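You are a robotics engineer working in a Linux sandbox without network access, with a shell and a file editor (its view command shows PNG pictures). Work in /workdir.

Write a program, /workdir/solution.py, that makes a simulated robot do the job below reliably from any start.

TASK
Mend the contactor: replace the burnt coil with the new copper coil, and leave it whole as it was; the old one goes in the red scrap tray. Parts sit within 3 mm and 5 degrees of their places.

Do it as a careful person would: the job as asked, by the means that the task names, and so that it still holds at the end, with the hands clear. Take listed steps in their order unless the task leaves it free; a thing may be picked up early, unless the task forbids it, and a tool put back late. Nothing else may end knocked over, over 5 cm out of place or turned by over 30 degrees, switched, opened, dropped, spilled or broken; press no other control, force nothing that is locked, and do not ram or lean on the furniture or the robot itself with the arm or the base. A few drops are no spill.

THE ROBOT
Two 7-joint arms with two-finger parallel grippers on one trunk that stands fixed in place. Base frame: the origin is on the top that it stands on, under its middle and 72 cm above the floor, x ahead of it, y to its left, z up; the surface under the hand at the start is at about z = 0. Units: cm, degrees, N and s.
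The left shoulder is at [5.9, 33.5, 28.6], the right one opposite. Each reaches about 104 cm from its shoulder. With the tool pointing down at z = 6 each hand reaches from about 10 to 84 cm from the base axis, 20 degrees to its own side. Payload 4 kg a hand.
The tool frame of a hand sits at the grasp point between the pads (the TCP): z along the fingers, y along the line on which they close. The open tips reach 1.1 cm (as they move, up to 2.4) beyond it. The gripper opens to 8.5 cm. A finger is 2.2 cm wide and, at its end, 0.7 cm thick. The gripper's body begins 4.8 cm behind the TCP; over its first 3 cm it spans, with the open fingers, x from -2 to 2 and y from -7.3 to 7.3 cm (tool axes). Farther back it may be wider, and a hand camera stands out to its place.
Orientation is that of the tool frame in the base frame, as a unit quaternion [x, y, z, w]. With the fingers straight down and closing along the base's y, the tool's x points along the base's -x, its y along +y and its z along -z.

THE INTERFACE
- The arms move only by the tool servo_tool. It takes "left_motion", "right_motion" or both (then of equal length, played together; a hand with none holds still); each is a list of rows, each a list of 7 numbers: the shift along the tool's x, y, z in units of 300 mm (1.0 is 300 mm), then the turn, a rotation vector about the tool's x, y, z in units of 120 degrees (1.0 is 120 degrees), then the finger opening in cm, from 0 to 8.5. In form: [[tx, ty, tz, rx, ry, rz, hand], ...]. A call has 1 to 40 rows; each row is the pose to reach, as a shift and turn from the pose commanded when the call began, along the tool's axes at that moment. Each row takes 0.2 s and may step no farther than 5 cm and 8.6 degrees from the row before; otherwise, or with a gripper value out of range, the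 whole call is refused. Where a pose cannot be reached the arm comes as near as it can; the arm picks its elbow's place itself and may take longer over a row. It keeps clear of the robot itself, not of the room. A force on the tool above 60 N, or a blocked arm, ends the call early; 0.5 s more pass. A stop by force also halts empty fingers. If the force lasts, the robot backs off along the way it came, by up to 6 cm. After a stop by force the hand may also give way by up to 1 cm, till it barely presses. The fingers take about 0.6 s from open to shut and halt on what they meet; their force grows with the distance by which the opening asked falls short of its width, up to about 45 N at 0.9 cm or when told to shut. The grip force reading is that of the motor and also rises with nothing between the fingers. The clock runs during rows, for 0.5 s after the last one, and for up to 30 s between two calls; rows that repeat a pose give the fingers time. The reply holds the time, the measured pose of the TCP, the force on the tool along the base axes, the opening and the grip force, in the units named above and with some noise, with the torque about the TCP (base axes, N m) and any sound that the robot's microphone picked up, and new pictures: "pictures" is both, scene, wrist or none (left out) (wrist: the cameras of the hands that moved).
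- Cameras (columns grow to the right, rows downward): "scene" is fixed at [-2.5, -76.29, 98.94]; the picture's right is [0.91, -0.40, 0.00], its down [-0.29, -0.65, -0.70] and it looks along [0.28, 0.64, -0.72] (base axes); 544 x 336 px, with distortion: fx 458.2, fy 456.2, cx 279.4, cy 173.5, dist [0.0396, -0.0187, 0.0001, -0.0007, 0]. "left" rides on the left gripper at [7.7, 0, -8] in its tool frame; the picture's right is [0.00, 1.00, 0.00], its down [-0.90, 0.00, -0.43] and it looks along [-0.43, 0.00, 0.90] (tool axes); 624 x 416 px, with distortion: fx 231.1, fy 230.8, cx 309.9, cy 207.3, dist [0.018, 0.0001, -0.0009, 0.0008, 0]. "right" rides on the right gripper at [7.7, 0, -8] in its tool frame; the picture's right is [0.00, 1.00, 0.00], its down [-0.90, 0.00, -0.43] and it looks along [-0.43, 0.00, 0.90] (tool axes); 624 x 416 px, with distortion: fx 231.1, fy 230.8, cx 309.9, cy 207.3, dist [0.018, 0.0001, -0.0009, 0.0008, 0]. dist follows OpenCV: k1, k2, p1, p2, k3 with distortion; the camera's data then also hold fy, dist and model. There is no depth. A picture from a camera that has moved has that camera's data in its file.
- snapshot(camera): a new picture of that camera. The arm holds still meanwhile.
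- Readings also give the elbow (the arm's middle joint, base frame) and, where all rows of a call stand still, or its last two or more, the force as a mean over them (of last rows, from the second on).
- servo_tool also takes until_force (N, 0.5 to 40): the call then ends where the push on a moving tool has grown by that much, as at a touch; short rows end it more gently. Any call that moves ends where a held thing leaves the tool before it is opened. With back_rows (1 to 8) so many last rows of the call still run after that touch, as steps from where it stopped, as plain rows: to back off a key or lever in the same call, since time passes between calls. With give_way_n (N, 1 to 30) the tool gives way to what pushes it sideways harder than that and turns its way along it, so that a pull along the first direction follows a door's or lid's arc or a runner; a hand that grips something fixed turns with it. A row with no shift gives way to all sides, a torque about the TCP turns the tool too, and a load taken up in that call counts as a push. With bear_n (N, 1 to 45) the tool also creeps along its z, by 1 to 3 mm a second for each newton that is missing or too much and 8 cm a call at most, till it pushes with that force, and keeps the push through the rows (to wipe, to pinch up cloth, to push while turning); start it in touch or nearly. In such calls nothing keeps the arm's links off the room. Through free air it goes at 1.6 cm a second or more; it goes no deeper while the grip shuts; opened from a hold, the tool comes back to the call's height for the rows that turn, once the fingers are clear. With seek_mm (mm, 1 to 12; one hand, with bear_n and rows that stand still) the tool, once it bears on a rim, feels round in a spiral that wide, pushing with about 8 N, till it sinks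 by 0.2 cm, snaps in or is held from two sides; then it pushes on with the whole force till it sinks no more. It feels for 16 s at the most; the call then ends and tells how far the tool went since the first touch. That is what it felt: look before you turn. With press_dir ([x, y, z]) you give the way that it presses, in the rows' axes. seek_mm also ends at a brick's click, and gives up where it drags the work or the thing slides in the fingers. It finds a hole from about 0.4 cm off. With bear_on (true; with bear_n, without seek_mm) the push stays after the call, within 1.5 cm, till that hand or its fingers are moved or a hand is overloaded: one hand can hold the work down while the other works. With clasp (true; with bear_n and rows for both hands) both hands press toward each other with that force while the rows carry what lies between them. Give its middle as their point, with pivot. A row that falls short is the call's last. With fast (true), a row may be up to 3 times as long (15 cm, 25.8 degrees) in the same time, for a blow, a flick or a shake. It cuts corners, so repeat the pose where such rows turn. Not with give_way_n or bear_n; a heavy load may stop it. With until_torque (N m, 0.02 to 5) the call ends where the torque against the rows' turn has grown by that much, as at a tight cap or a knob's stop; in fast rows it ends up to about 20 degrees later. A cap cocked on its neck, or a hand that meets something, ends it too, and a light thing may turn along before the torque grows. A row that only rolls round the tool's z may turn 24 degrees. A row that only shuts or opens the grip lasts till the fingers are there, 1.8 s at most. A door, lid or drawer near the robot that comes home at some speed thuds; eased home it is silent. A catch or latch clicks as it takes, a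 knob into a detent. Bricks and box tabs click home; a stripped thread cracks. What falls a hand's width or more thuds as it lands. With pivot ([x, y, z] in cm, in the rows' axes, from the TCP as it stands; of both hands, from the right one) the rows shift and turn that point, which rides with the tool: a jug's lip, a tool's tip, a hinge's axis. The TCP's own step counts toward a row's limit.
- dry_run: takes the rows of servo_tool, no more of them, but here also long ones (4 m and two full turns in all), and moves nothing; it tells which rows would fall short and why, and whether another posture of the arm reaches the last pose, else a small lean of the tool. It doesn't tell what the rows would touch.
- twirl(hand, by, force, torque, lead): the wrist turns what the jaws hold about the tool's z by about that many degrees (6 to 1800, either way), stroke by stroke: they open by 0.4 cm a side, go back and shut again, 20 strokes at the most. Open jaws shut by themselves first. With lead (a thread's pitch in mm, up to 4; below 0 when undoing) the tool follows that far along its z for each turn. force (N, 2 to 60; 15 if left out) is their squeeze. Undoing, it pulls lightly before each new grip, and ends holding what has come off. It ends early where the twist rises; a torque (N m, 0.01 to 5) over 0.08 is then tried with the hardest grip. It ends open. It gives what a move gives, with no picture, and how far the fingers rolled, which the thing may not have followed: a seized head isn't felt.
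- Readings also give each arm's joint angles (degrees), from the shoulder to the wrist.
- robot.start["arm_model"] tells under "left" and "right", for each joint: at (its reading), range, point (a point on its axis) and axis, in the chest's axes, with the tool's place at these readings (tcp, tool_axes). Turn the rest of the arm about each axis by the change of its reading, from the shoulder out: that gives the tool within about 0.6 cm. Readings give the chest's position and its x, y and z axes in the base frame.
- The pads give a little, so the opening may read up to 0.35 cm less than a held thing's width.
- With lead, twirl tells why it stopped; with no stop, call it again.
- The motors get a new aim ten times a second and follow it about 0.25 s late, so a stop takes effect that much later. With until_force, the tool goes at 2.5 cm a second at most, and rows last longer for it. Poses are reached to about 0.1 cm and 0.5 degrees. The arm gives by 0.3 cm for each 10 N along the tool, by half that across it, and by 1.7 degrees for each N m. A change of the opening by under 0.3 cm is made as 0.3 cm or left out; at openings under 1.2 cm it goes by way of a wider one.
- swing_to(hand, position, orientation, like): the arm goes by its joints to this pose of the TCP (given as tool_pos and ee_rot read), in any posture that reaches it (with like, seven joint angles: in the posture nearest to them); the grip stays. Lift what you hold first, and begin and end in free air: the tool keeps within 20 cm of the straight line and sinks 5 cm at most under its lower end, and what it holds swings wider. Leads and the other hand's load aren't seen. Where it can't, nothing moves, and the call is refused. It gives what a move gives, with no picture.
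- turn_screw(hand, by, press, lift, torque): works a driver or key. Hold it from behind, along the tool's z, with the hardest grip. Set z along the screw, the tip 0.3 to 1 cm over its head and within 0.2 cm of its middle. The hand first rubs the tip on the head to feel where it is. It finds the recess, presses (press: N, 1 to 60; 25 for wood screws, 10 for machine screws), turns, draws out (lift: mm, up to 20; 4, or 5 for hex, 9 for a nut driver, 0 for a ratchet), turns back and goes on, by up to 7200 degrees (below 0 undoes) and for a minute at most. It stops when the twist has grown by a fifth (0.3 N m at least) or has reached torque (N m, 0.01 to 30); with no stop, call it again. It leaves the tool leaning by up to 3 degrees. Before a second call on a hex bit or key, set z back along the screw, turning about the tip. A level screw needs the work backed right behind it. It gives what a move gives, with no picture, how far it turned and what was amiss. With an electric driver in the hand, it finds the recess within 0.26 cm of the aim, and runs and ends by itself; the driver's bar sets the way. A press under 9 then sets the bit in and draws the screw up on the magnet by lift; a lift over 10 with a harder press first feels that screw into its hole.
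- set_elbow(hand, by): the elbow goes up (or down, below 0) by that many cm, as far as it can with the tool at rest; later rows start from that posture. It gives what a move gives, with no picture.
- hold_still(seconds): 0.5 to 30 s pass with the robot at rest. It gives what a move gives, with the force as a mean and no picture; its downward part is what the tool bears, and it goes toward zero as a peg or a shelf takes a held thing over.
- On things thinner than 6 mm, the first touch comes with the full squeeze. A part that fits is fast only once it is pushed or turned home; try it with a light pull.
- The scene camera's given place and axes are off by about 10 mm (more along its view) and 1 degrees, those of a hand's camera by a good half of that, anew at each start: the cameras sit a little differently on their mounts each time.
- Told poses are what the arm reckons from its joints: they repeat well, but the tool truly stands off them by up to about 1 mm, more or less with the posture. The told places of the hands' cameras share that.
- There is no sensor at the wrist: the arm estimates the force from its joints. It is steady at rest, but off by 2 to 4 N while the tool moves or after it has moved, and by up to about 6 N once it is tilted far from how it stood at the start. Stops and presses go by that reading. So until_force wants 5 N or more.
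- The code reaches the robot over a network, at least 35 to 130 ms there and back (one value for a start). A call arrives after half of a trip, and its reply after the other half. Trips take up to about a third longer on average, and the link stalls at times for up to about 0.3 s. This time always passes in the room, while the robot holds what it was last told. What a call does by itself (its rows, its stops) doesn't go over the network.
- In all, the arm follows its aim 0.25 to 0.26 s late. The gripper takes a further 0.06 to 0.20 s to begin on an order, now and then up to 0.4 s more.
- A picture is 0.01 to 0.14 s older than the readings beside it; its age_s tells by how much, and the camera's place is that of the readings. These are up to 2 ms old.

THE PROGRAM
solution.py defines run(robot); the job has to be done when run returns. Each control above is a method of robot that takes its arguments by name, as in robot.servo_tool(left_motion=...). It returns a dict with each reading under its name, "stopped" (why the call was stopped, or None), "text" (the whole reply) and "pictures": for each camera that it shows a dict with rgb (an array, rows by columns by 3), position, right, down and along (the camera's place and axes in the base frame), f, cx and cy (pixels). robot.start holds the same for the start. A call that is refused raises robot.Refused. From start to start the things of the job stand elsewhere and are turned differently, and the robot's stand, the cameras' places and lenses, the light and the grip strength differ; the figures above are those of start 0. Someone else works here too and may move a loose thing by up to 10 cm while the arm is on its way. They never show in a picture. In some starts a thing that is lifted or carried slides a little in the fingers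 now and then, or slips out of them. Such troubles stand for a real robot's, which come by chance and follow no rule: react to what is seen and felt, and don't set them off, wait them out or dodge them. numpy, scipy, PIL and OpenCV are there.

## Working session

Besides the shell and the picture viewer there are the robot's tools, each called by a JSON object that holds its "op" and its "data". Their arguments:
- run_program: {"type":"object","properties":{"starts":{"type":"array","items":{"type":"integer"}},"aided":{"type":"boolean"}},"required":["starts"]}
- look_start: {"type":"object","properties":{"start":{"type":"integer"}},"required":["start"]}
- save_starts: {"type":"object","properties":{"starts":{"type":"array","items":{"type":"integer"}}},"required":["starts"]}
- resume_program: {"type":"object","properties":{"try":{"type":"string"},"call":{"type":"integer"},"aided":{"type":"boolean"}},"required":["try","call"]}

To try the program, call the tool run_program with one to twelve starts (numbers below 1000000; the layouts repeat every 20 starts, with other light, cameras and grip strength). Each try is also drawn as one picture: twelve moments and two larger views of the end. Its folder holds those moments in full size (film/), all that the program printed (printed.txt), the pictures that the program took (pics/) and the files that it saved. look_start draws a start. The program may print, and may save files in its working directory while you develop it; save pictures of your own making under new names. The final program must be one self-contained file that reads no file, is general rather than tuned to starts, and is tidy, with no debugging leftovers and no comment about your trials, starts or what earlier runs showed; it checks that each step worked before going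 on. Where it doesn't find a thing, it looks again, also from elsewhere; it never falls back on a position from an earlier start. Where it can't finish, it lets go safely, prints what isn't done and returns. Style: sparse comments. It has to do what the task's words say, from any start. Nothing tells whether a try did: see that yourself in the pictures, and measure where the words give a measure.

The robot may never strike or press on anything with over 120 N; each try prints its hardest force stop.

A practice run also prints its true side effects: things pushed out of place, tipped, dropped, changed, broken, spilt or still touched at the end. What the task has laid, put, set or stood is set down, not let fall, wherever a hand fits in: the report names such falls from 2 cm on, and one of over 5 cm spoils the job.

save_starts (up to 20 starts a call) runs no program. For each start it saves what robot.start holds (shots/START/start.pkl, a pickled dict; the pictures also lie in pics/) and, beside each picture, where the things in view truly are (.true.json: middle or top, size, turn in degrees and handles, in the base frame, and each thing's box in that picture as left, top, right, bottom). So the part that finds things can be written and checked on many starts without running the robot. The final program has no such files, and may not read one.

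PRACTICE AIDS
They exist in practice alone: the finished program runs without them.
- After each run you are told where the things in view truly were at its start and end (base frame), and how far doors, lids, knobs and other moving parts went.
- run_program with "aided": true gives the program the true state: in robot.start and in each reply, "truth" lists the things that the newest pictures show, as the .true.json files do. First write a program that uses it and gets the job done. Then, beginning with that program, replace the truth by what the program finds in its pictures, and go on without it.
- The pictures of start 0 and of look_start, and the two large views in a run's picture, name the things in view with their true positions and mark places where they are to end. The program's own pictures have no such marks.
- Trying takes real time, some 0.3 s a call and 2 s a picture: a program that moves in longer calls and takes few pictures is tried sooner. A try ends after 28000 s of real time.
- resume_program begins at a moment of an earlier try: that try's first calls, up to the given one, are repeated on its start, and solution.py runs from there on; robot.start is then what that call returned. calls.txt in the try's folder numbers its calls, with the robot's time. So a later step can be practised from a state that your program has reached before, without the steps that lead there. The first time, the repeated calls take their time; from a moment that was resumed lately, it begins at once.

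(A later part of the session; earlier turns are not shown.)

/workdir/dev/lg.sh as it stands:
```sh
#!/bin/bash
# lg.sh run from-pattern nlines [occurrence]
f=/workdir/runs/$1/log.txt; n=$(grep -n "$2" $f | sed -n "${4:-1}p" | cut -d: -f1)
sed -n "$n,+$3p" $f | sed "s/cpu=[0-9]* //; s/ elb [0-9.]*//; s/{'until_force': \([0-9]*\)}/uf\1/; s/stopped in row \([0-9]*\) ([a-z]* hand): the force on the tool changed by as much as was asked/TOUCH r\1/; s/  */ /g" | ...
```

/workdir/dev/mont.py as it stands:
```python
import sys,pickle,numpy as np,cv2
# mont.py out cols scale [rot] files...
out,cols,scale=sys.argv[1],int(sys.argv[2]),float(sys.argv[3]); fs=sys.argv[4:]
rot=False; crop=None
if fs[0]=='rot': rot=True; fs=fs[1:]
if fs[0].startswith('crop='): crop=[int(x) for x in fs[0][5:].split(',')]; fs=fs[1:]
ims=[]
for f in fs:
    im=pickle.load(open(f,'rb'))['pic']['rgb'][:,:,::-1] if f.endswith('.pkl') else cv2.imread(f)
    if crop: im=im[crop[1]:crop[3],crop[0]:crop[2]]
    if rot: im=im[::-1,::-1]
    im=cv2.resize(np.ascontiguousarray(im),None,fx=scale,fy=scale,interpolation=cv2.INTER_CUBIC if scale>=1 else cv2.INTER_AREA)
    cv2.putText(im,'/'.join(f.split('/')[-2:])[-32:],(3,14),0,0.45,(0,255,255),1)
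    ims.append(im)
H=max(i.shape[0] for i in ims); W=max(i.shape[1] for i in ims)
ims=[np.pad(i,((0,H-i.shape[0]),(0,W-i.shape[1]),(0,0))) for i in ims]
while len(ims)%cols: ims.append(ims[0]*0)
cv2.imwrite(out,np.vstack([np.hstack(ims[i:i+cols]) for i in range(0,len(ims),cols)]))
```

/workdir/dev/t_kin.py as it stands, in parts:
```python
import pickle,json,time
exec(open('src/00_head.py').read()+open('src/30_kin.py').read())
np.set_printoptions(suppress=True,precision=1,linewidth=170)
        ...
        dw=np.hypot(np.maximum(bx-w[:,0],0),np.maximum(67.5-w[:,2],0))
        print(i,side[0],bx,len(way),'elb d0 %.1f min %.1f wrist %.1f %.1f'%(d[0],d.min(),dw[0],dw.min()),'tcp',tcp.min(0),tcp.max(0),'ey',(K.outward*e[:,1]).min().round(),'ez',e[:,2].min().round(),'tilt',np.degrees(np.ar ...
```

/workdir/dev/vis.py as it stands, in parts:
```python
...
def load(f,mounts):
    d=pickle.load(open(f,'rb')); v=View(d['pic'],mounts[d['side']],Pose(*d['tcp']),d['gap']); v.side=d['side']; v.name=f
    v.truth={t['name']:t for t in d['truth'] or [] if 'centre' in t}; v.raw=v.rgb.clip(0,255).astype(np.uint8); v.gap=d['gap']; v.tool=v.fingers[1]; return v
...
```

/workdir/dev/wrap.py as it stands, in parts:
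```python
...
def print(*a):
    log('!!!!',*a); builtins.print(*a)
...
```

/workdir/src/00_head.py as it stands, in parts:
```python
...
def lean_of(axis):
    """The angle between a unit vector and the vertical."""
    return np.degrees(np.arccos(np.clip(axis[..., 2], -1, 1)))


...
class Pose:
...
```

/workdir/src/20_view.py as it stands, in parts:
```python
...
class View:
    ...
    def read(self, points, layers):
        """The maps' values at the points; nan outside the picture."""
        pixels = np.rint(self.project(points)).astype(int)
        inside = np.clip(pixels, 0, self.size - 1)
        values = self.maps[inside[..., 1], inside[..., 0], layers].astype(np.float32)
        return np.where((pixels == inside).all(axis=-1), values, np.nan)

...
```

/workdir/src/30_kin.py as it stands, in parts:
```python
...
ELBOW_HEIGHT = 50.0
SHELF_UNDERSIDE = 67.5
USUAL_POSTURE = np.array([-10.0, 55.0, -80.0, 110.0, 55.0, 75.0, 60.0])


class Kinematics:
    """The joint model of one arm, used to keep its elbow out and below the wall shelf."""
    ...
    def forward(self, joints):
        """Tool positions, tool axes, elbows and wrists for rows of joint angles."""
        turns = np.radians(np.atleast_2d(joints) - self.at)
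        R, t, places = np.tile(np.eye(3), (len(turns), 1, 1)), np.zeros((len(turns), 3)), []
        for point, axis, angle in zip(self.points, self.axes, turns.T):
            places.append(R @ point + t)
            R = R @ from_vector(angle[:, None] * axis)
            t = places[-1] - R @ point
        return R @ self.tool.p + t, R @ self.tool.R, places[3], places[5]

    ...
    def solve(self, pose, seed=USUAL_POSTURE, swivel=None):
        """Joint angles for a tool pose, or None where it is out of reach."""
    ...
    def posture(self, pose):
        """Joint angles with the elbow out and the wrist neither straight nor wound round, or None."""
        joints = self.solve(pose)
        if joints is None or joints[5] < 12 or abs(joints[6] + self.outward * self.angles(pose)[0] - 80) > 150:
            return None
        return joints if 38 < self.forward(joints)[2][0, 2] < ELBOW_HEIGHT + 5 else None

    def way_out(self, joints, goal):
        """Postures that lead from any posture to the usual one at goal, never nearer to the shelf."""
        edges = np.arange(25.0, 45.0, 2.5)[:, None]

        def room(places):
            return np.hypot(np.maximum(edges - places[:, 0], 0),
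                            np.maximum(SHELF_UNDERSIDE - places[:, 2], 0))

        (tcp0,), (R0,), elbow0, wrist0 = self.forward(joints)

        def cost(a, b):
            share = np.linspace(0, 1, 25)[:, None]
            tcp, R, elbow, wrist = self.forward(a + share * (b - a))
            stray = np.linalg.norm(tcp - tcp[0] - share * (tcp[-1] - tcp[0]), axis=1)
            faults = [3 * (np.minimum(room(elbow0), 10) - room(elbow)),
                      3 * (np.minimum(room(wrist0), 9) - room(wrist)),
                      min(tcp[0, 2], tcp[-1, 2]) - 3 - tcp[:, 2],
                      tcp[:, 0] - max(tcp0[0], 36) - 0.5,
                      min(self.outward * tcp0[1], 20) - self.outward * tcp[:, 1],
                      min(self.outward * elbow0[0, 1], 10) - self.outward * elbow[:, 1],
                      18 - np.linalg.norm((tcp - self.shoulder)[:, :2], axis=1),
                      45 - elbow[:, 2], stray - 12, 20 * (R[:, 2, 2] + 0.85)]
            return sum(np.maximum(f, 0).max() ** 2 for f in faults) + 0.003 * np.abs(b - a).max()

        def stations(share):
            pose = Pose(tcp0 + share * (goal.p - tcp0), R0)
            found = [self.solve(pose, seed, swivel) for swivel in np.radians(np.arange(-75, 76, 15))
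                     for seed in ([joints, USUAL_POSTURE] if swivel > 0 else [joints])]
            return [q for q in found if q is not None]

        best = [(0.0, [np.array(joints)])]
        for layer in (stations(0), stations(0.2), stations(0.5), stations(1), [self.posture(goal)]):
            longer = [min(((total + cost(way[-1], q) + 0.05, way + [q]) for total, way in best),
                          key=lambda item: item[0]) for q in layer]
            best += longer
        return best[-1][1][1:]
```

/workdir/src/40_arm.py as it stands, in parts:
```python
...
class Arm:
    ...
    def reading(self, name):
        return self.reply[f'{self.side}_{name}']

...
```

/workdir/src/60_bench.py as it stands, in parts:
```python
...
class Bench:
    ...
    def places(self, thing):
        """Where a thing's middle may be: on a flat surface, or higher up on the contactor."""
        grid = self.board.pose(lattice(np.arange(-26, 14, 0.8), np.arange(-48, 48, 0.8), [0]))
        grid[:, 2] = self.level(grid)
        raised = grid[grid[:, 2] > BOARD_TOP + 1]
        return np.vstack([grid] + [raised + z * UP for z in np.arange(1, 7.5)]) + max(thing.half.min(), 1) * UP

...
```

```bash
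cd /workdir && cat > dev/u2.py <<'EOF'
import sys,pickle,os,time,json,glob
exec(''.join(open('/workdir/src/'+f).read() for f in sorted(os.listdir('/workdir/src'))))
np.set_printoptions(suppress=True,precision=0,linewidth=200)
P=[];names={}
for d in sorted(os.listdir('shots'),key=int):
    s=pickle.load(open(f'shots/{d}/start.pkl','rb')); T={}
    for f in glob.glob(f'shots/{d}/pics/*.true.json'):
        j=json.load(open(f)); j=j if isinstance(j,list) else j.get('things',j)
        for t in j:
            T[t['name']]=t; names.setdefault(t['name'],[]).append((int(d),t.get('centre'),t.get('size')))
    for side in('left','right'):
        p=np.array(s[side+'_tool_pos']); P.append(np.abs(p))
        if p[0]>44: print(d,side,p,'elbow',np.array(s[side+'_elbow']),'leaflet',T.get('contactor leaflet',{}).get('centre'))
P=np.array(P); print(len(P),P.min(0),P.max(0),np.percentile(P[:,0],[10,50,75,90,95]))
for k,v in names.items():
    if k not in('new copper coil','contactor head','red scrap tray','contactor base','repair kit board'): print(k,len(v),[x for x in v[:5]])
K=Kinematics(s,'left'); print(K.upper,K.fore,K.hand)
EOF
python dev/u2.py | cut -c1-420
```

```text
1 left [50. 22. 25.] elbow [25. 39. 66.] leaflet [62.3, 9.9, 13.3]
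1 right [ 52. -16.  23.] elbow [ 29. -36.  64.] leaflet [62.3, 9.9, 13.3]
3 left [55. 31. 27.] elbow [26. 19. 63.] leaflet [57.3, -2.4, 13.3]
4 left [46. 28. 26.] elbow [23. 48. 64.] leaflet [56.6, 2.2, 13.3]
4 right [ 44. -13.  23.] elbow [ 23. -33.  67.] leaflet [56.6, 2.2, 13.3]
5 right [ 45. -11.  27.] elbow [ 22. -32.  67.] leaflet [60.6, 4.1, 13.3]
7 right [46. -2. 23.] elbow [ 24. -22.  65.] leaflet [55.9, 0.0, 13.3]
8 left [51. 18. 23.] elbow [32. 42. 61.] leaflet [55.9, -10.5, 13.3]
9 left [51. 37. 29.] elbow [24. 21. 65.] leaflet [56.8, -1.0, 13.3]
9 right [45. -8. 23.] elbow [ 24. -29.  66.] leaflet [56.8, -1.0, 13.3]
10 left [52. 50. 29.] elbow [27. 30. 65.] leaflet [61.3, 18.7, 13.3]
11 left [53. 46. 23.] elbow [30. 26. 63.] leaflet [62.2, 11.6, 13.3]
13 left [57. 25. 31.] elbow [32. 45. 59.] leaflet [50.4, 6.4, 13.3]
13 right [ 49. -24.  23.] elbow [ 30. -49.  59.] leaflet [50.4, 6.4, 13.3]
14 left [56. 40. 23.] elbow [30. 23. 62.] leaflet [61.2, 10.8, 13.3]
14 right [46. -4. 23.] elbow [ 25. -25.  65.] leaflet [61.2, 10.8, 13.3]
15 left [48. 49. 23.] elbow [25. 32. 66.] leaflet [60.8, 12.2, 13.3]
16 left [48. 31. 23.] elbow [23. 15. 63.] leaflet [55.3, 12.4, 13.3]
16 right [45. -9. 23.] elbow [ 24. -29.  66.] leaflet [55.3, 12.4, 13.3]
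102 left [59. 24. 27.] elbow [33. 41. 60.] leaflet [51.4, 3.7, 13.3]
104 right [ 50. -21.  28.] elbow [ 33. -47.  58.] leaflet [56.6, 2.2, 13.3]
106 left [52. 17. 23.] elbow [33. 41. 60.] leaflet [51.6, 2.6, 13.3]
113 left [51. 18. 26.] elbow [21. 16. 64.] leaflet [50.4, 6.4, 13.3]
142 left [49. 23. 29.] elbow [31. 49. 58.] leaflet [51.4, 3.7, 13.3]
162 left [48. 26. 28.] elbow [28. 50. 60.] leaflet [51.4, 3.7, 13.3]
162 right [ 53. -26.  23.] elbow [ 33. -49.  57.] leaflet [51.4, 3.7, 13.3]
182 left [50. 21. 23.] elbow [31. 45. 60.] leaflet [51.4, 3.7, 13.3]
200 left [50. 22. 23.] elbow [25. 38. 66.] leaflet [62.1, -0.7, 13.3]
200 right [ 54. -23.  23.] elbow [ 30. -42.  62.] leaflet [62.1, -0.7, 13.3]
201 left [49. 23. 23.] elbow [28. 44. 63.] leaflet [62.3, 9.9, 13.3]
203 right [ 44. -13.  27.] elbow [ 17. -25.  69.] leaflet [57.3, -2.5, 13.3]
205 left [46. 29. 30.] elbow [20. 46. 66.] leaflet [60.6, 4.1, 13.3]
205 right [45. -8. 26.] elbow [ 24. -30.  67.] leaflet [60.6, 4.1, 13.3]
206 left [54.  9. 32.] elbow [36. 34. 58.] leaflet [51.6, 2.6, 13.3]
206 right [ 53. -33.  23.] elbow [ 28. -52.  58.] leaflet [51.6, 2.6, 13.3]
207 left [51. 38. 31.] elbow [28. 17. 61.] leaflet [55.9, 0.0, 13.3]
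208 right [ 49. -24.  30.] elbow [ 31. -50.  58.] leaflet [55.9, -10.5, 13.3]
209 left [52. 35. 23.] elbow [25. 22. 64.] leaflet [56.8, -1.0, 13.3]
210 left [45. 42. 26.] elbow [20. 26. 67.] leaflet [61.3, 18.7, 13.3]
211 left [48. 51. 23.] elbow [26. 31. 65.] leaflet [62.2, 11.6, 13.3]
214 left [46. 29. 27.] elbow [18. 36. 69.] leaflet [61.2, 10.8, 13.3]
214 right [ 45. -10.  27.] elbow [ 23. -31.  67.] leaflet [61.2, 10.8, 13.3]
215 left [46. 35. 28.] elbow [17. 29. 69.] leaflet [60.8, 12.2, 13.3]
216 left [55. 31. 26.] elbow [26. 21. 64.] leaflet [55.3, 12.4, 13.3]
217 left [46. 29. 32.] elbow [27. 53. 59.] leaflet [56.6, 9.9, 13.3]
217 right [ 44. -12.  23.] elbow [ 24. -32.  67.] leaflet [56.6, 9.9, 13.3]
218 left [49. 24. 23.] elbow [22. 34. 67.] leaflet [56.8, -3.0, 13.3]
220 left [52. 17. 23.] elbow [30. 38. 63.] leaflet [62.1, -0.6, 13.3]
220 right [ 52. -17.  23.] elbow [ 28. -36.  64.] leaflet [62.1, -0.6, 13.3]
221 left [49. 24. 26.] elbow [21. 36. 68.] leaflet [62.3, 9.9, 13.3]
221 right [ 44. -12.  23.] elbow [ 24. -32.  67.] leaflet [62.3, 9.9, 13.3]
222 right [ 50. -22.  31.] elbow [ 32. -48.  58.] leaflet [51.4, 3.7, 13.3]
223 right [ 45. -11.  26.] elbow [ 21. -29.  68.] leaflet [57.3, -2.4, 13.3]
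224 left [50. 21. 23.] elbow [30. 44. 62.] leaflet [56.6, 2.2, 13.3]
225 left [52. 42. 23.] elbow [29. 23. 63.] leaflet [60.6, 4.1, 13.3]
225 right [46. -6. 23.] elbow [ 25. -26.  66.] leaflet [60.6, 4.1, 13.3]
226 left [45. 11. 23.] elbow [35. 41. 58.] leaflet [51.6, 2.6, 13.3]
227 right [46. -5. 26.] elbow [ 24. -25.  66.] leaflet [55.9, 0.0, 13.3]
228 left [51. 19. 23.] elbow [31. 42. 61.] leaflet [55.9, -10.5, 13.3]
229 left [52. 30. 23.] elbow [27. 47. 62.] leaflet [56.8, -0.9, 13.3]
229 right [ 44. -13.  23.] elbow [ 23. -33.  67.] leaflet [56.8, -0.9, 13.3]
230 left [45. 46. 23.] elbow [21. 32. 68.] leaflet [61.3, 18.7, 13.3]
232 left [45. 51. 31.] elbow [16. 62. 58.] leaflet [51.9, 16.3, 13.3]
234 left [57. 39. 25.] elbow [30. 22. 61.] leaflet [61.2, 10.8, 13.3]
235 left [46. 46. 23.] elbow [23. 29. 67.] leaflet [60.8, 12.2, 13.3]
236 left [45. 31. 23.] elbow [21. 49. 64.] leaflet [55.3, 12.4, 13.3]
236 right [ 45. -10.  23.] elbow [ 23. -29.  67.] leaflet [55.3, 12.4, 13.3]
237 left [49. 33. 23.] elbow [24. 50. 63.] leaflet [56.6, 9.9, 13.3]
238 left [50. 22. 23.] elbow [23. 34. 67.] leaflet [56.8, -3.0, 13.3]
238 right [ 49. -23.  26.] elbow [ 20. -16.  64.] leaflet [56.8, -3.0, 13.3]
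138 [25.  0. 23.] [59. 62. 35.] [35. 44. 49. 52. 54.]
contactor leaflet 207 [(0, [62.1, -0.6, 13.3], [42.0, 19.3, 26.5]), (0, [62.1, -0.6, 13.3], [42.0, 19.3, 26.5]), (0, [62.1, -0.6, 13.3], [42.0, 19.3, 26.5]), (1, [62.3, 9.9, 13.3], [42.0, 19.3, 26.5]), (1, [62.3, 9.9, 13.3], [42.0, 19.3, 26.5])]
spares board 27 [(0, [42.2, -25.0, 70.5], [22.4, 10.6, 0.9]), (0, [42.2, -25.0, 70.5], [22.4, 10.6, 0.9]), (0, [42.2, -25.0, 70.5], [22.4, 10.6, 0.9]), (5, [42.2, -15.0, 70.5], [22.4, 10.6, 0.9]), (5, [42.2, -15.0, 70.5], [22.4, 10.6, 0.9])]
ferrules 9 [(0, [43.0, -32.8, 71.7], [7.6, 4.6, 1.6]), (0, [43.0, -32.8, 71.7], [7.6, 4.6, 1.6]), (0, [43.0, -32.8, 71.7], [7.6, 4.6, 1.6]), (201, [43.0, -27.8, 71.7], [7.6, 4.6, 1.6]), (201, [43.0, -27.8, 71.7], [7.6, 4.6, 1.6])]
blue strap link 12 [(3, [50.0, 23.5, 71.5], [1.5, 5.6, 1.1]), (3, [50.0, 23.5, 71.5], [1.5, 5.6, 1.1]), (3, [50.0, 23.5, 71.5], [1.5, 5.6, 1.1]), (9, [50.0, 23.5, 71.5], [1.5, 5.6, 1.1]), (9, [50.0, 23.5, 71.5], [1.5, 5.6, 1.1])]
fuses 15 [(5, [43.0, -15.0, 71.7], [7.6, 4.6, 1.6]), (5, [43.0, -15.0, 71.7], [7.6, 4.6, 1.6]), (5, [43.0, -15.0, 71.7], [7.6, 4.6, 1.6]), (6, [33.0, -30.0, 71.7], [7.6, 4.6, 1.6]), (6, [33.0, -30.0, 71.7], [7.6, 4.6, 1.6])]
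links 15 [(5, [43.0, -7.2, 71.7], [7.6, 4.6, 1.6]), (5, [43.0, -7.2, 71.7], [7.6, 4.6, 1.6]), (5, [43.0, -7.2, 71.7], [7.6, 4.6, 1.6]), (6, [33.0, -22.2, 71.7], [7.6, 4.6, 1.6]), (6, [33.0, -22.2, 71.7], [7.6, 4.6, 1.6])]
motor kit board 3 [(6, [51.2, -5.0, 70.7], [74.0, 26.0, 1.4]), (6, [51.2, -5.0, 70.7], [74.0, 26.0, 1.4]), (6, [51.2, -5.0, 70.7], [74.0, 26.0, 1.4])]
shaft sleeve 3 [(222, [45.0, -26.2, 72.1], [2.2, 2.2, 3.3]), (222, [45.0, -26.2, 72.1], [2.2, 2.2, 3.3]), (222, [45.0, -26.2, 72.1], [2.2, 2.2, 3.3])]
42.087797518995934 31.45101270229625 30.950042003202512
```

```bash
cd /workdir && python dev/mont.py v/u.png 3 0.85 shots/106/pics/000_scene.png shots/106/pics/000_left.png shots/113/pics/000_scene.png shots/102/pics/000_scene.png shots/102/pics/000_left.png shots/113/pics/000_left.png; head -8 runs/018_start106/log.txt | grep -v TRUTH | cut -c1-200; python - <<'EOF'
import pickle
for n in (106,102,113):
    s=pickle.load(open(f'/workdir/shots/{n}/start.pkl','rb')); print(n,s['left_tool_pos'],s['left_ee_rot'],s['left_contact_force'])
EOF
```

```text
t=2 cpu=1 r swing  p [ 35.32 -35.67  26.95] ypr [0.1 0.1 0.2] err [-0.07  0.05  0.  ] F [-0.7, 0.6, 0.4] gap 8.52 elb 60.19 
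t=16 cpu=1 r swing  p [ 28.   -37.95  22.01] ypr [-0.  -0.1  0.2] err [0.   0.05 0.01] F [-3.2, 0.0, -0.6] gap 8.52 elb 63.4 
t=19 cpu=1 r swing  p [ 27.98 -38.    21.96] ypr [0.1 0.  0. ] err [-0.02  0.   -0.04] F [-0.8, 0.8, -1.2] gap 8.52 elb 50.19 
t=23 cpu=2 l swing  p [27.96 38.02 21.99] ypr [-0.1 -0.2 -0.1] err [-0.04  0.02 -0.01] F [2.1, -1.2, -0.6] gap 8.52 elb 49.5 
106 [51.7, 16.8, 23.31] [-0.001, 1.0, 0.0, 0.0] [0.0, 0.0, 0.0]
102 [59.41, 24.18, 26.6] [0.0, 1.0, 0.0, 0.0] [0.0, 0.0, 0.0]
113 [51.27, 18.05, 25.56] [0.001, 1.0, 0.0, 0.001] [0.0, 0.0, 0.0]
```

View /workdir/v/u.png

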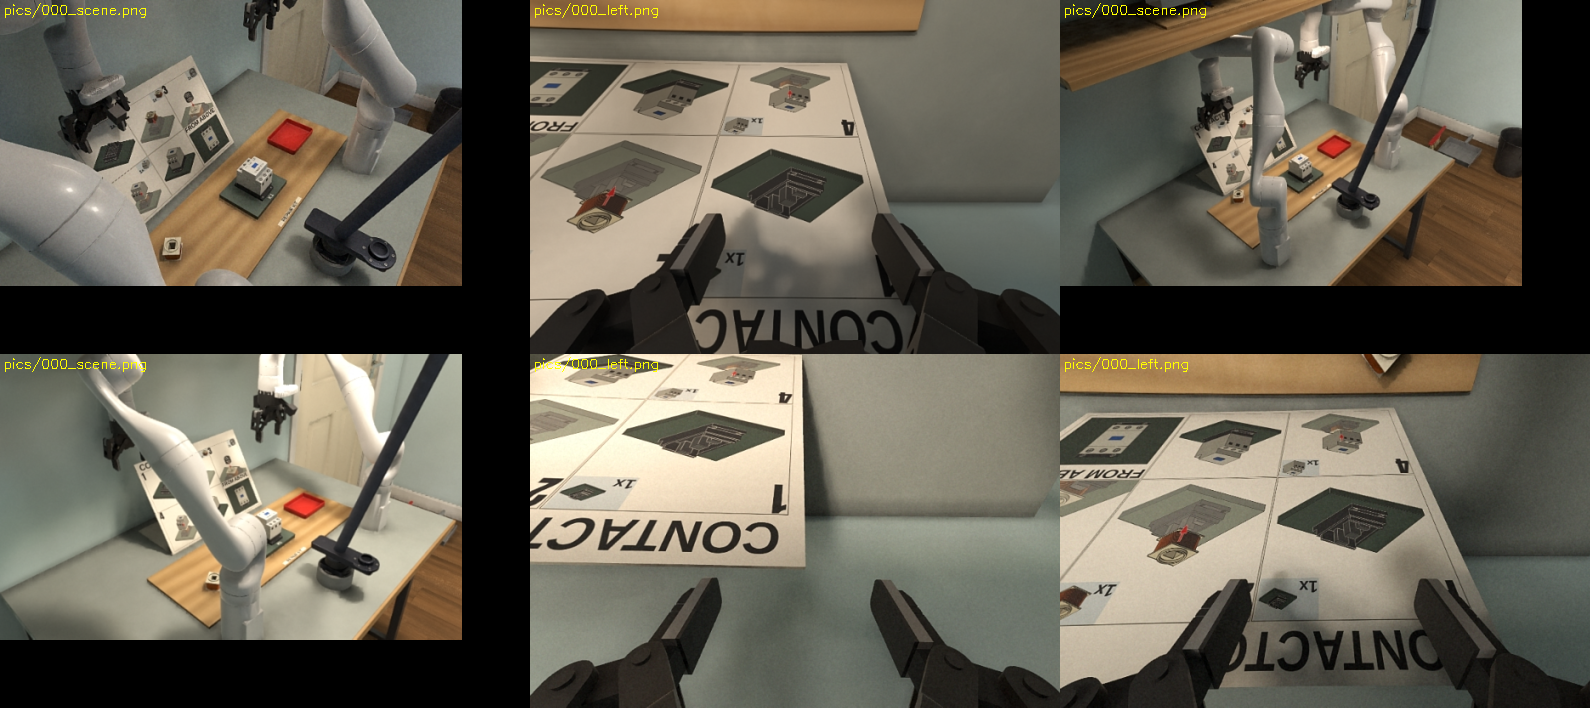

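```bash
cd /workdir && python - <<'EOF'
def sub(f,a,b):
    s=open(f).read(); assert s.count(a)==1,(f,a,s.count(a)); open(f,'w').write(s.replace(a,b))
K='src/30_kin.py'
sub(K,"SHELF_UNDERSIDE = 67.5\n","SHELF_UNDERSIDE = 67.5\nBEFORE_LEAFLET, OVER_LEAFLET = 52.0, 29.5\n")
sub(K,'''        """Postures that lead from any posture to the usual one at goal, never nearer to the shelf."""''',
'''        """Postures that lead from any posture to the usual one at goal, over the leaflet and clear of the shelf."""''')
sub(K,"""            faults = [3 * (np.minimum(room(elbow0), 10) - room(elbow)),
""","""            crossing = (tcp[:, 0] > BEFORE_LEAFLET) & (tcp[:, 0] < tcp0[0] - 1)
            faults = [10 * crossing * (OVER_LEAFLET - 0.7 - tcp[:, 2]),
                      3 * (np.minimum(room(elbow0), 10) - room(elbow)),
""")
sub(K,"""        def stations(share):
            pose = Pose(tcp0 + share * (goal.p - tcp0), R0)
            found = [self.solve(pose, seed, swivel) for swivel in np.radians(np.arange(-75, 76, 15))
""","""        def stations(place):
            found = [self.solve(Pose(place, R0), seed, swivel) for swivel in np.radians(np.arange(-75, 76, 15))
""")
sub(K,"""        best = [(0.0, [np.array(joints)])]
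        for layer in (stations(0), stations(0.2), stations(0.5), stations(1), [self.posture(goal)]):
""","""        places = [tcp0 + share * (goal.p - tcp0) for share in (0, 0.2, 0.5, 1)]
        if tcp0[0] > BEFORE_LEAFLET + 1:
            places[:2] = [[x, tcp0[1], max(tcp0[2], OVER_LEAFLET)] for x in (tcp0[0], BEFORE_LEAFLET - 2)]
        best = [(0.0, [np.array(joints)])]
        for layer in [*map(stations, places), [self.posture(goal)]]:
""")
EOF
cat > dev/u1.py <<'EOF'
import sys,pickle,os,time,json,glob
exec(''.join(open('/workdir/src/'+f).read() for f in sorted(os.listdir('/workdir/src'))).replace("return best[-1][1][1:]","self.total=best[-1][0]; return best[-1][1][1:]"))
np.set_printoptions(suppress=True,precision=0,linewidth=200)
class Rb: pass
for n in sys.argv[1:]:
    rb=Rb(); rb.start=pickle.load(open(f'shots/{n}/start.pkl','rb'))
    for side in ('right','left'):
        a=Arm(rb,side); q=np.array(a.reading('joint angles')); t=time.time(); W=a.model.way_out(q,a.doorstep)
        T=[];E=[];Wr=[]
        for p,r in zip([q]+W,W):
            s=np.linspace(0,1,40)[:,None]; tcp,R,e,w=a.model.forward(p+s*(r-p)); T.append(tcp);E.append(e);Wr.append(w)
        T,E,Wr=map(np.vstack,(T,E,Wr)); c=(T[:,0]>52)&(T[:,0]<T[0,0]-1)
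        if a.model.total>2.5 or T[0,0]>53: print(n,side,a.pose.p,'elb0',E[0],len(W),'cost %.1f'%a.model.total,'maxx %.1f'%T[:,0].max(),'crossz %.1f'%(T[c,2].min() if c.any() else 0),'minz %.0f'%T[:,2].min(),'elb %.1f'%(E[E[:,0]>24,2].max() if (E[:,0]>24).any() else 0),'wrist %.1f'%Wr[:,2].max())
EOF
python dev/u1.py $(ls shots)
```

```text
10 left [52. 50. 29.] elb0 [27. 30. 65.] 2 cost 3.8 maxx 51.6 crossz 0.0 minz 17 elb 64.8 wrist 60.4
102 right [ 36. -12.  31.] elb0 [ 34. -44.  58.] 3 cost 10.3 maxx 35.5 crossz 0.0 minz 21 elb 58.1 wrist 64.6
102 left [59. 24. 27.] elb0 [33. 41. 60.] 3 cost 68.9 maxx 59.4 crossz 28.8 minz 22 elb 60.3 wrist 60.4
104 left [40. 22. 29.] elb0 [28. 51. 60.] 4 cost 3.6 maxx 40.4 crossz 0.0 minz 19 elb 59.6 wrist 60.4
11 left [53. 46. 23.] elb0 [30. 26. 63.] 2 cost 31.4 maxx 52.6 crossz 0.0 minz 17 elb 64.3 wrist 54.3
113 right [ 40. -22.  31.] elb0 [ 30. -51.  58.] 4 cost 24.5 maxx 40.4 crossz 0.0 minz 20 elb 58.1 wrist 63.5
113 left [51. 18. 26.] elb0 [21. 16. 64.] 3 cost 26.6 maxx 51.2 crossz 0.0 minz 18 elb 0.0 wrist 56.5
13 left [57. 25. 31.] elb0 [32. 45. 59.] 1 cost 0.2 maxx 56.7 crossz 28.5 minz 22 elb 59.0 wrist 61.9
14 left [56. 40. 23.] elb0 [30. 23. 62.] 4 cost 143.1 maxx 55.5 crossz 28.7 minz 20 elb 63.6 wrist 60.4
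16 left [48. 31. 23.] elb0 [23. 15. 63.] 4 cost 9.2 maxx 48.2 crossz 0.0 minz 16 elb 0.0 wrist 54.2
162 right [ 53. -26.  23.] elb0 [ 33. -49.  57.] 2 cost 2.8 maxx 53.4 crossz 23.5 minz 22 elb 58.0 wrist 54.9
200 right [ 54. -23.  23.] elb0 [ 30. -42.  62.] 2 cost 0.3 maxx 53.6 crossz 22.6 minz 21 elb 62.2 wrist 54.3
203 left [42. 18. 29.] elb0 [12. 19. 68.] 3 cost 552.7 maxx 59.1 crossz 0.0 minz 20 elb 0.0 wrist 59.9
206 right [ 53. -33.  23.] elb0 [ 28. -52.  58.] 1 cost 0.2 maxx 53.1 crossz 0.0 minz 22 elb 58.5 wrist 54.3
206 left [54.  9. 32.] elb0 [36. 34. 58.] 1 cost 0.3 maxx 53.7 crossz 30.6 minz 22 elb 58.4 wrist 63.1
207 left [51. 38. 31.] elb0 [28. 17. 61.] 4 cost 45.0 maxx 51.1 crossz 0.0 minz 17 elb 62.5 wrist 61.5
208 right [ 49. -24.  30.] elb0 [ 31. -50.  58.] 4 cost 89.9 maxx 48.7 crossz 0.0 minz 19 elb 60.1 wrist 60.6
209 left [52. 35. 23.] elb0 [25. 22. 64.] 4 cost 7.0 maxx 51.8 crossz 0.0 minz 20 elb 65.4 wrist 54.3
211 left [48. 51. 23.] elb0 [27. 31. 65.] 3 cost 3.1 maxx 48.4 crossz 0.0 minz 19 elb 65.8 wrist 54.2
216 left [55. 31. 26.] elb0 [26. 21. 64.] 4 cost 74.9 maxx 54.7 crossz 28.6 minz 17 elb 63.9 wrist 60.4
222 right [ 50. -22.  31.] elb0 [ 32. -48.  58.] 4 cost 94.7 maxx 49.5 crossz 0.0 minz 18 elb 58.7 wrist 63.5
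225 left [52. 42. 23.] elb0 [29. 23. 63.] 5 cost 31.8 maxx 52.1 crossz 0.0 minz 20 elb 63.3 wrist 54.3
232 left [45. 51. 31.] elb0 [16. 62. 58.] 4 cost 3.4 maxx 45.4 crossz 0.0 minz 18 elb 0.0 wrist 62.0
234 left [57. 39. 25.] elb0 [30. 22. 61.] 4 cost 163.8 maxx 56.9 crossz 28.7 minz 21 elb 63.6 wrist 60.5
238 right [ 49. -23.  26.] elb0 [ 20. -16.  65.] 3 cost 7.1 maxx 49.1 crossz 0.0 minz 17 elb 0.0 wrist 56.7
3 left [55. 31. 27.] elb0 [26. 19. 63.] 4 cost 76.8 maxx 54.6 crossz 28.9 minz 17 elb 63.0 wrist 60.4
```

```bash
cd /workdir && W=210 dev/lg.sh 018_start106 '== FIND burnt' 60 1 | grep -v TRUTH | grep -vE "swing" | head -40; grep -B3 "did not get" runs/018_start106/log.txt | grep -v TRUTH| cut -c1-260 | head -8
```

```text
== FIND burnt coil
t=262 l servo p [25.31 -5.11 17.05] ypr [0. 0.1 0.1] err [0.02 0.01 0.05] F [0.7, -0.6, 0.9] gap 6.21 
 LOOK 31 left
 LOOK 32 left
 identify burnt coil [24.59 -5.78 8.14] e0.47 c0.84 L796 [25.44 -4.91 4.14] [0.3 0. 0. ]
 identify burnt coil [25.38 -4.97 5.14] e0.51 c0.85 L832 [25.41 -5.01 4.14] [-2.3 0. -0. ]
 identify burnt coil [24.59 -6.58 11.14] e0.50 c0.85 L822 [25.43 -5.03 4.14] [-0.6 -0. -0. ]
 identify burnt coil [0.53 4.49 1.6 ] e0.16 c0.35 L336 [-0.4 6.51 1.6 ] [ 46.8 0. -180. ]
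 identify burnt coil [26.97 -2.56 4.14] e0.48 c0.86 L793 [25.43 -4.88 4.14] [-0.1 0. 0. ]
 identify burnt coil [23.8 -7.38 5.14] e0.45 c0.84 L807 [25.42 -5.24 4.14] [4.4 0. 0. ]
t=275 l servo p [25.37 -4.99 16.12] ypr [0. 0.1 0. ] err [-0.01 -0.02 -0.02] F [0.3, 0.8, 3.8] gap 6.21 
 LOOK 33 left
t=276 l servo p [25.34 -4.95 16.99] ypr [0. 0.1 0. ] err [-0.04 0.02 -0.01] F [0.6, -1.2, 2.3] gap 6.24 
t=281 l servo p [25.37 -4.98 16.19] ypr [60.1 -0. 0.3] err [-0.01 -0.01 0.05] F [1.3, 0.2, -0.1] gap 6.21 
 LOOK 34 left
t=282 l servo p [25.37 -4.95 17.01] ypr [60.1 0. 0.2] err [-0.01 0.02 0.01] F [0.8, 0.7, 0.9] gap 6.24 
t=289 l servo p [25.37 -4.96 16.15] ypr [-55. -0.1 -0.1] err [-0.01 0.01 0.01] F [0.0, 0.0, 0.1] gap 6.21 
 LOOK 35 left
 identify burnt coil [25.38 -4.97 6.14] e0.74 c0.78 L1495 [25.25 -5.1 5.02] [ 0.2 1.1 -0.2]
t=310 l servo p [25.37 -4.96 16.99] ypr [-55. -0.1 -0.1] err [-0.01 0.01 -0.01] F [-0.1, 0.7, 0.8] gap 6.24 
 LOOK 36 left
 LOOK 37 left
 LOOK 38 left
 identify burnt coil [24.58 -4.98 8.14] e0.62 c0.63 L1185 [25.45 -5.15 5.07] [179.7 10.1 0.7]
 LOOK 39 left
 identify burnt coil [24.59 -6.58 8.14] e0.59 c0.94 L402 [25.44 -4.48 4.14] [ 0.4 -0. 0. ]
 identify burnt coil [24.59 -5.78 5.14] e0.59 c0.94 L402 [25.44 -4.48 4.14] [ 0.3 -0. 0. ]
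 identify burnt coil [26.17 -3.37 4.14] e0.59 c0.94 L402 [25.44 -4.48 4.14] [ 0.4 -0. 0. ]
 identify burnt coil [23.8 -8.98 11.14] e0.42 c0.60 L428 [25.34 -6.68 4.74] [-1. -0. 90.]
 identify burnt coil [27.79 -5.76 4.14] e0.58 c0.94 L402 [25.44 -4.49 4.14] [ 0.5 -0. 0. ]
 identify burnt coil [24.57 -3.38 7.14] e0.59 c0.94 L402 [25.44 -4.48 4.14] [ 0.4 -0. 0. ]
 LOOK 40 left
 LOOK 41 left
 LOOK 42 left
 identify burnt coil [25.38 -4.97 6.14] e0.71 c0.70 L1359 [25.25 -5.08 5.08] [0.3 1.7 0.9]
 LOOK 43 left
 identify burnt coil [26.18 -4.97 5.14] e0.65 c0.86 L382 [25.55 -5.39 4.14] [89.3 0. -0. ]
 identify burnt coil [24.57 -3.38 8.14] e0.65 c0.86 L383 [25.54 -5.39 4.14] [89.3 0. -0. ]
 identify burnt coil [23.76 -1.78 11.14] e0.40 c0.61 L365 [25.38 -3.79 4.44] [-165.4 -90. 76.9]
 identify burnt coil [26.2 -8.17 4.14] e0.43 c0.84 L391 [25.54 -6.05 4.14] [90. 0. 0.]

t=394 cpu=101 l servo  p [ 22.8  -27.13  19.36] ypr [ -0.  -16.4   0.1] err [0.59 7.83 0.09] F [2.0, -1.6, 0.1] gap 6.21 elb 50.41 
   found burnt coil lost
!!!! Setback: the left hand did not get to where it was sent.
--

t=536 cpu=169 l servo  p [ 22.7  -28.51  19.22] ypr [-11.2 -15.9   0.1] err [ 0.49  6.45 -0.05] F [-1.6, -0.5, 0.3] gap 6.24 elb 49.5 
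   found burnt coil lost
```

```bash
cd /workdir && sed -n '/def way_out/,$p' src/30_kin.py && cat > dev/u3.py <<'EOF'
import sys,pickle,os,time,json,glob
src=''.join(open('/workdir/src/'+f).read() for f in sorted(os.listdir('/workdir/src')))
src=src.replace("return best[-1][1][1:]","self.total=best[-1][0]; self.cost=cost; return best[-1][1][1:]").replace("            return sum(np.maximum(f, 0)","            self.faults=[np.maximum(f,0).max() for f in faults]\n            return sum(np.maximum(f, 0)")
exec(src)
np.set_printoptions(suppress=True,precision=0,linewidth=200)
class Rb: pass
NM='leaf elbow wrist low fwd inward elbin close elblow stray lean'.split()
for n in sys.argv[1:]:
    n,side=n[:-1],{'l':'left','r':'right'}[n[-1]]
    rb=Rb(); rb.start=pickle.load(open(f'shots/{n}/start.pkl','rb'))
    a=Arm(rb,side); q=np.array(a.reading('joint angles')); W=a.model.way_out(q,a.doorstep); print(n,side,a.pose.p,q)
    for p,r in zip([q]+W,W):
        a.model.cost(p,r); print('   ->',a.model.pose(r).p,r,{k:round(float(v),1) for k,v in zip(NM,a.model.faults) if v>1})
EOF
python dev/u3.py 203l 14l 102l 208r 216l 207l 113r 11l
```

```text
    def way_out(self, joints, goal):
        """Postures that lead from any posture to the usual one at goal, over the leaflet and clear of the shelf."""
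        edges = np.arange(25.0, 45.0, 2.5)[:, None]

        def room(places):
            return np.hypot(np.maximum(edges - places[:, 0], 0),
                            np.maximum(SHELF_UNDERSIDE - places[:, 2], 0))

        (tcp0,), (R0,), elbow0, wrist0 = self.forward(joints)

        def cost(a, b):
            share = np.linspace(0, 1, 25)[:, None]
            tcp, R, elbow, wrist = self.forward(a + share * (b - a))
            stray = np.linalg.norm(tcp - tcp[0] - share * (tcp[-1] - tcp[0]), axis=1)
            crossing = (tcp[:, 0] > BEFORE_LEAFLET) & (tcp[:, 0] < tcp0[0] - 1)
            faults = [10 * crossing * (OVER_LEAFLET - 0.7 - tcp[:, 2]),
                      3 * (np.minimum(room(elbow0), 10) - room(elbow)),
                      3 * (np.minimum(room(wrist0), 9) - room(wrist)),
                      min(tcp[0, 2], tcp[-1, 2]) - 3 - tcp[:, 2],
                      tcp[:, 0] - max(tcp0[0], 36) - 0.5,
                      min(self.outward * tcp0[1], 20) - self.outward * tcp[:, 1],
                      min(self.outward * elbow0[0, 1], 10) - self.outward * elbow[:, 1],
                      18 - np.linalg.norm((tcp - self.shoulder)[:, :2], axis=1),
                      45 - elbow[:, 2], stray - 12, 20 * (R[:, 2, 2] + 0.85)]
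            return sum(np.maximum(f, 0).max() ** 2 for f in faults) + 0.003 * np.abs(b - a).max()

        def stations(place):
            found = [self.solve(Pose(place, R0), seed, swivel) for swivel in np.radians(np.arange(-75, 76, 15))
                     for seed in ([joints, USUAL_POSTURE] if swivel > 0 else [joints])]
            return [q for q in found if q is not None]

        places = [tcp0 + share * (goal.p - tcp0) for share in (0, 0.2, 0.5, 1)]
        if tcp0[0] > BEFORE_LEAFLET + 1:
            places[:2] = [[x, tcp0[1], max(tcp0[2], OVER_LEAFLET)] for x in (tcp0[0], BEFORE_LEAFLET - 2)]
        best = [(0.0, [np.array(joints)])]
        for layer in [*map(stations, places), [self.posture(goal)]]:
            longer = [min(((total + cost(way[-1], q) + 0.05, way + [q]) for total, way in best),
                          key=lambda item: item[0]) for q in layer]
            best += longer
        return best[-1][1][1:]
203 left [42. 18. 29.] [ 70.  20.  65.  97. 162. -75.  -2.]
   -> [35. 28. 25.] [ 91.   7.  91. 116. 172. -64.   3.] {}
   -> [28. 38. 22.] [ -99.   23. -106.  127.   25.   62.  160.] {'elbow': 5.1, 'fwd': 16.4, 'stray': 15.8, 'lean': 2.5}
   -> [28. 38. 22.] [ -69.   60. -124.  128.   46.   95.  110.] {}
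14 left [56. 40. 23.] [  25.   38.   58.   83.  -32.   77. -145.]
   -> [56. 40. 30.] [  31.   54.   98.   75.  -56.  105. -129.] {'wrist': 5.8}
   -> [42. 39. 23.] [  45.   24.   75.  110.  -26.   66. -140.] {'leaf': 1.3, 'elbow': 6.7, 'wrist': 5.8}
   -> [28. 38. 22.] [ -88.  -10.  -64.  127.  -11.   58. -149.] {'elbow': 1.8}
   -> [28. 38. 22.] [ -69.   61. -124.  127.   46.   95.  110.] {'close': 4.9}
102 left [59. 24. 27.] [-14.  42. -50.  66.  31.  84. 150.]
   -> [59. 24. 29.] [-20.  57. -90.  62.  61. 105. 134.] {'wrist': 5.8}
   -> [28. 38. 22.] [ -75.   53. -119.  127.   44.   86.  120.] {'wrist': 5.8}
   -> [28. 38. 22.] [ -69.   61. -124.  127.   46.   95.  110.] {}
208 right [ 49. -24.  30.] [144. -46.  87.  88.  46.  94. 126.]
   -> [ 45. -27.  28.] [137. -53.  74.  98.  51.  98. 116.] {}
   -> [ 38. -31.  26.] [114. -23.  92. 112.  24.  69. 149.] {'elbow': 9.4}
   -> [ 28. -38.  22.] [ -92.   32. -108.  127.   33.   68.  146.] {}
   -> [ 28. -38.  22.] [ -70.   60. -123.  127.   46.   94.  111.] {}
216 left [55. 31. 26.] [  34.   32.   52.   82.  -26.   78. -161.]
   -> [55. 31. 30.] [  43.   46.   87.   78.  -46.   96. -145.] {'wrist': 5.8}
   -> [41. 34. 24.] [  43.   14.   56.  109.  -13.   63. -162.] {'wrist': 5.8}
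   -> [28. 38. 22.] [ -99.   23. -106.  127.   25.   62.  159.] {'low': 2.0}
   -> [28. 38. 22.] [ -69.   61. -124.  128.   46.   95.  110.] {}
207 left [51. 38. 31.] [  39.   39.   84.   83.  -38.   91. -138.]
   -> [46. 38. 29.] [  46.   43.   98.   94.  -42.   92. -127.] {}
   -> [40. 38. 26.] [  48.   12.   67.  109.  -12.   67. -156.] {'elbow': 6.4}
   -> [28. 38. 22.] [ -99.   23. -106.  127.   25.   62.  159.] {'low': 1.5}
   -> [28. 38. 22.] [ -69.   61. -124.  128.   46.   95.  110.] {}
113 right [ 40. -22.  31.] [141. -47.  71.  99.  45.  98. 110.]
   -> [ 38. -25.  29.] [135. -51.  65. 106.  45.  98. 107.] {}
   -> [ 34. -30.  27.] [116. -41.  67. 116.  38.  84. 120.] {'elbow': 3.2}
   -> [ 28. -38.  22.] [ -92.   32. -109.  127.   33.   68.  146.] {'elbow': 1.7, 'wrist': 3.1, 'lean': 1.0}
   -> [ 28. -38.  22.] [ -70.   60. -123.  127.   46.   94.  111.] {}
11 left [53. 46. 23.] [  18.   35.   57.   86.  -30.   75. -138.]
   -> [48. 44. 23.] [-51.  31. -56.  94.  27.  69. 169.] {'elbow': 4.3, 'low': 3.4}
   -> [28. 38. 22.] [ -69.   61. -124.  128.   46.   95.  110.] {}
```

```bash
cd /workdir && python - <<'EOF'
K='src/30_kin.py'
s=open(K).read()
i=s.index("    def way_out(")
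s=s[:i]+'''    def hazards(self, start):
        """A function that rates a swing between two postures by how near it comes to the room and the robot."""
        (tcp0,), _, elbow0, wrist0 = self.forward(start)
        edges = np.arange(25.0, 45.0, 2.5)[:, None]

        def room(places):
            return np.hypot(np.maximum(edges - places[:, 0], 0), np.maximum(SHELF_UNDERSIDE - places[:, 2], 0))

        edges = edges[room(elbow0)[:, 0] > 6.5]
        elbow_room, wrist_room = np.minimum(room(elbow0), 9.5), np.minimum(room(wrist0), 7)

        def rate(a, b):
            share = np.linspace(0, 1, 25)[:, None]
            tcp, R, elbow, wrist = self.forward(a + share * (b - a))
            x, y, z = tcp.T
            faults = [3 * (elbow_room - room(elbow)), 3 * (wrist_room - room(wrist)),
                      3 * np.min([x - BEFORE_LEAFLET, OVER_LEAFLET - 0.5 - z,
                                  2 * np.linalg.norm((tcp - tcp0)[:, :2], axis=1)], axis=0),
                      3 * (x - max(tcp0[0], 56) - 0.5),
                      min(z[0], z[-1]) - 3 - z, 19 + 8 * np.linalg.norm(R[:, :2, 2], axis=1) - z,
                      min(self.outward * tcp0[1], 20) - self.outward * y, self.outward * y - 65,
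                      min(self.outward * elbow0[0, 1], 10) - self.outward * elbow[:, 1], 45 - elbow[:, 2],
                      18 - np.linalg.norm((tcp - self.shoulder)[:, :2], axis=1),
                      np.linalg.norm(tcp - tcp[0] - share * (tcp[-1] - tcp[0]), axis=1) - 12]
            return sum(np.max(fault, initial=0) ** 2 for fault in faults) + 0.003 * np.abs(b - a).max()

        return rate

    def way_out(self, joints, goal):
        """Postures that lead from any posture to the usual one at goal, over the leaflet and clear of the shelf."""
        start, rate = self.pose(joints), self.hazards(joints)

        def stations(place):
            found = [self.solve(Pose(place, start.R), seed, swivel) for swivel in np.radians(np.arange(-75, 76, 15))
                     for seed in ([joints, USUAL_POSTURE] if swivel > 0 else [joints])]
            return [posture for posture in found if posture is not None]

        places = [start.p + share * (goal.p - start.p) for share in (0, 0.2, 0.5, 1)]
        if start.p[0] > BEFORE_LEAFLET + 1:
            places[:2] = [[x, start.p[1], max(start.p[2], OVER_LEAFLET)] for x in (start.p[0], BEFORE_LEAFLET - 2)]
        layers = [stations(place) for place in places]
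        best = [(0.0, [joints])]
        for layer in [*layers, layers[-1], [self.posture(goal)]]:
            best += [min(((total + rate(way[-1], posture) + 0.05, way + [posture]) for total, way in best),
                         key=lambda item: item[0]) for posture in layer]
        total, way = best[-1]
        return (way if total < 3 else self.ease(way, rate))[1:]

    def ease(self, way, rate):
        """Halves the swings of a way and shifts the postures between them for as long as that helps."""
        way = [posture for a, b in zip(way, way[1:]) for posture in (a, (a + b) / 2)] + way[-1:]
        rates, chance = list(map(rate, way, way[1:])), np.random.default_rng(0)
        for _ in range(4000):
            k = chance.integers(1, len(way) - 1)
            if rates[k - 1] + rates[k] > 1.3:
                posture = np.clip(way[k] + chance.normal(0, chance.choice([2, 6, 15]), 7), *self.limits)
                both = rate(way[k - 1], posture), rate(posture, way[k + 1])
                if sum(both) < rates[k - 1] + rates[k]:
                    way[k], rates[k - 1:k + 1] = posture, both
        return way
'''
open(K,'w').write(s)
EOF
cat > dev/u1.py <<'EOF'
import sys,pickle,os,time,json,glob
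exec(''.join(open('/workdir/src/'+f).read() for f in sorted(os.listdir('/workdir/src'))).replace("            return sum(np.max(fault","            self.faults=[np.max(f,initial=0) for f in faults]\n            return sum(np.max(fault").replace("        total, way = best[-1]\n","        total, way = best[-1]; self.total=total\n"))
np.set_printoptions(suppress=True,precision=0,linewidth=200)
class Rb: pass
NM='elbow wrist leaf wall sink low inward outw elbin elblow close stray'.split()
for n in sys.argv[1:]:
    rb=Rb(); rb.start=pickle.load(open(f'shots/{n}/start.pkl','rb'))
    for side in ('right','left'):
        a=Arm(rb,side); q=np.array(a.reading('joint angles')); t=time.time(); W=a.model.way_out(q,a.doorstep); t=time.time()-t; rate=a.model.hazards(q)
        T=[];F=[];L=[]
        for p,r in zip([q]+W,W):
            s=np.linspace(0,1,40)[:,None]; tcp,R,e,w=a.model.forward(p+s*(r-p)); T.append(tcp); L.append(lean_of(-R[:,:,2]).max()); rate(p,r); F.append(a.model.faults)
        T=np.vstack(T); F=np.max(F,0); c=(T[:,0]>52)&(T[:,0]<T[0,0]-1)
        if a.model.total>3 or T[0,0]>53 or T[:,0].max()>max(T[0,0]+1,45): print(n,side,a.pose.p,len(W),'cost0 %.1f'%a.model.total,'maxx %.1f'%T[:,0].max(),'crossz %.1f'%(T[c,2].min() if c.any() else 0),'minz %.0f lean %.0f'%(T[:,2].min(),max(L)),{k:round(float(v),1) for k,v in zip(NM,F) if v>.7},'%.0fs'%t)
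EOF
timeout 560 python dev/u1.py $(ls shots)
```

```text
102 left [59. 24. 27.] 3 cost0 0.9 maxx 59.4 crossz 29.0 minz 22 lean 5 {'leaf': 0.7} 1s
13 left [57. 25. 31.] 2 cost0 0.3 maxx 56.7 crossz 29.3 minz 22 lean 3 {} 1s
14 left [56. 40. 23.] 4 cost0 2.3 maxx 55.6 crossz 29.4 minz 21 lean 10 {'leaf': 0.9} 1s
162 right [ 53. -26.  23.] 1 cost0 0.5 maxx 53.4 crossz 0.0 minz 22 lean 6 {} 1s
200 right [ 54. -23.  23.] 1 cost0 0.3 maxx 53.6 crossz 0.0 minz 21 lean 13 {} 1s
203 left [42. 18. 29.] 6 cost0 316.0 maxx 48.7 crossz 0.0 minz 22 lean 74 {} 1s
206 right [ 53. -33.  23.] 1 cost0 0.2 maxx 53.1 crossz 0.0 minz 22 lean 7 {} 1s
206 left [54.  9. 32.] 1 cost0 0.3 maxx 53.7 crossz 30.6 minz 22 lean 9 {} 1s
216 left [55. 31. 26.] 4 cost0 1.5 maxx 54.7 crossz 29.3 minz 22 lean 11 {} 1s
234 left [57. 39. 25.] 5 cost0 2.2 maxx 57.0 crossz 29.6 minz 21 lean 22 {} 1s
3 left [55. 31. 27.] 4 cost0 1.4 maxx 54.6 crossz 29.3 minz 22 lean 11 {} 1s
```

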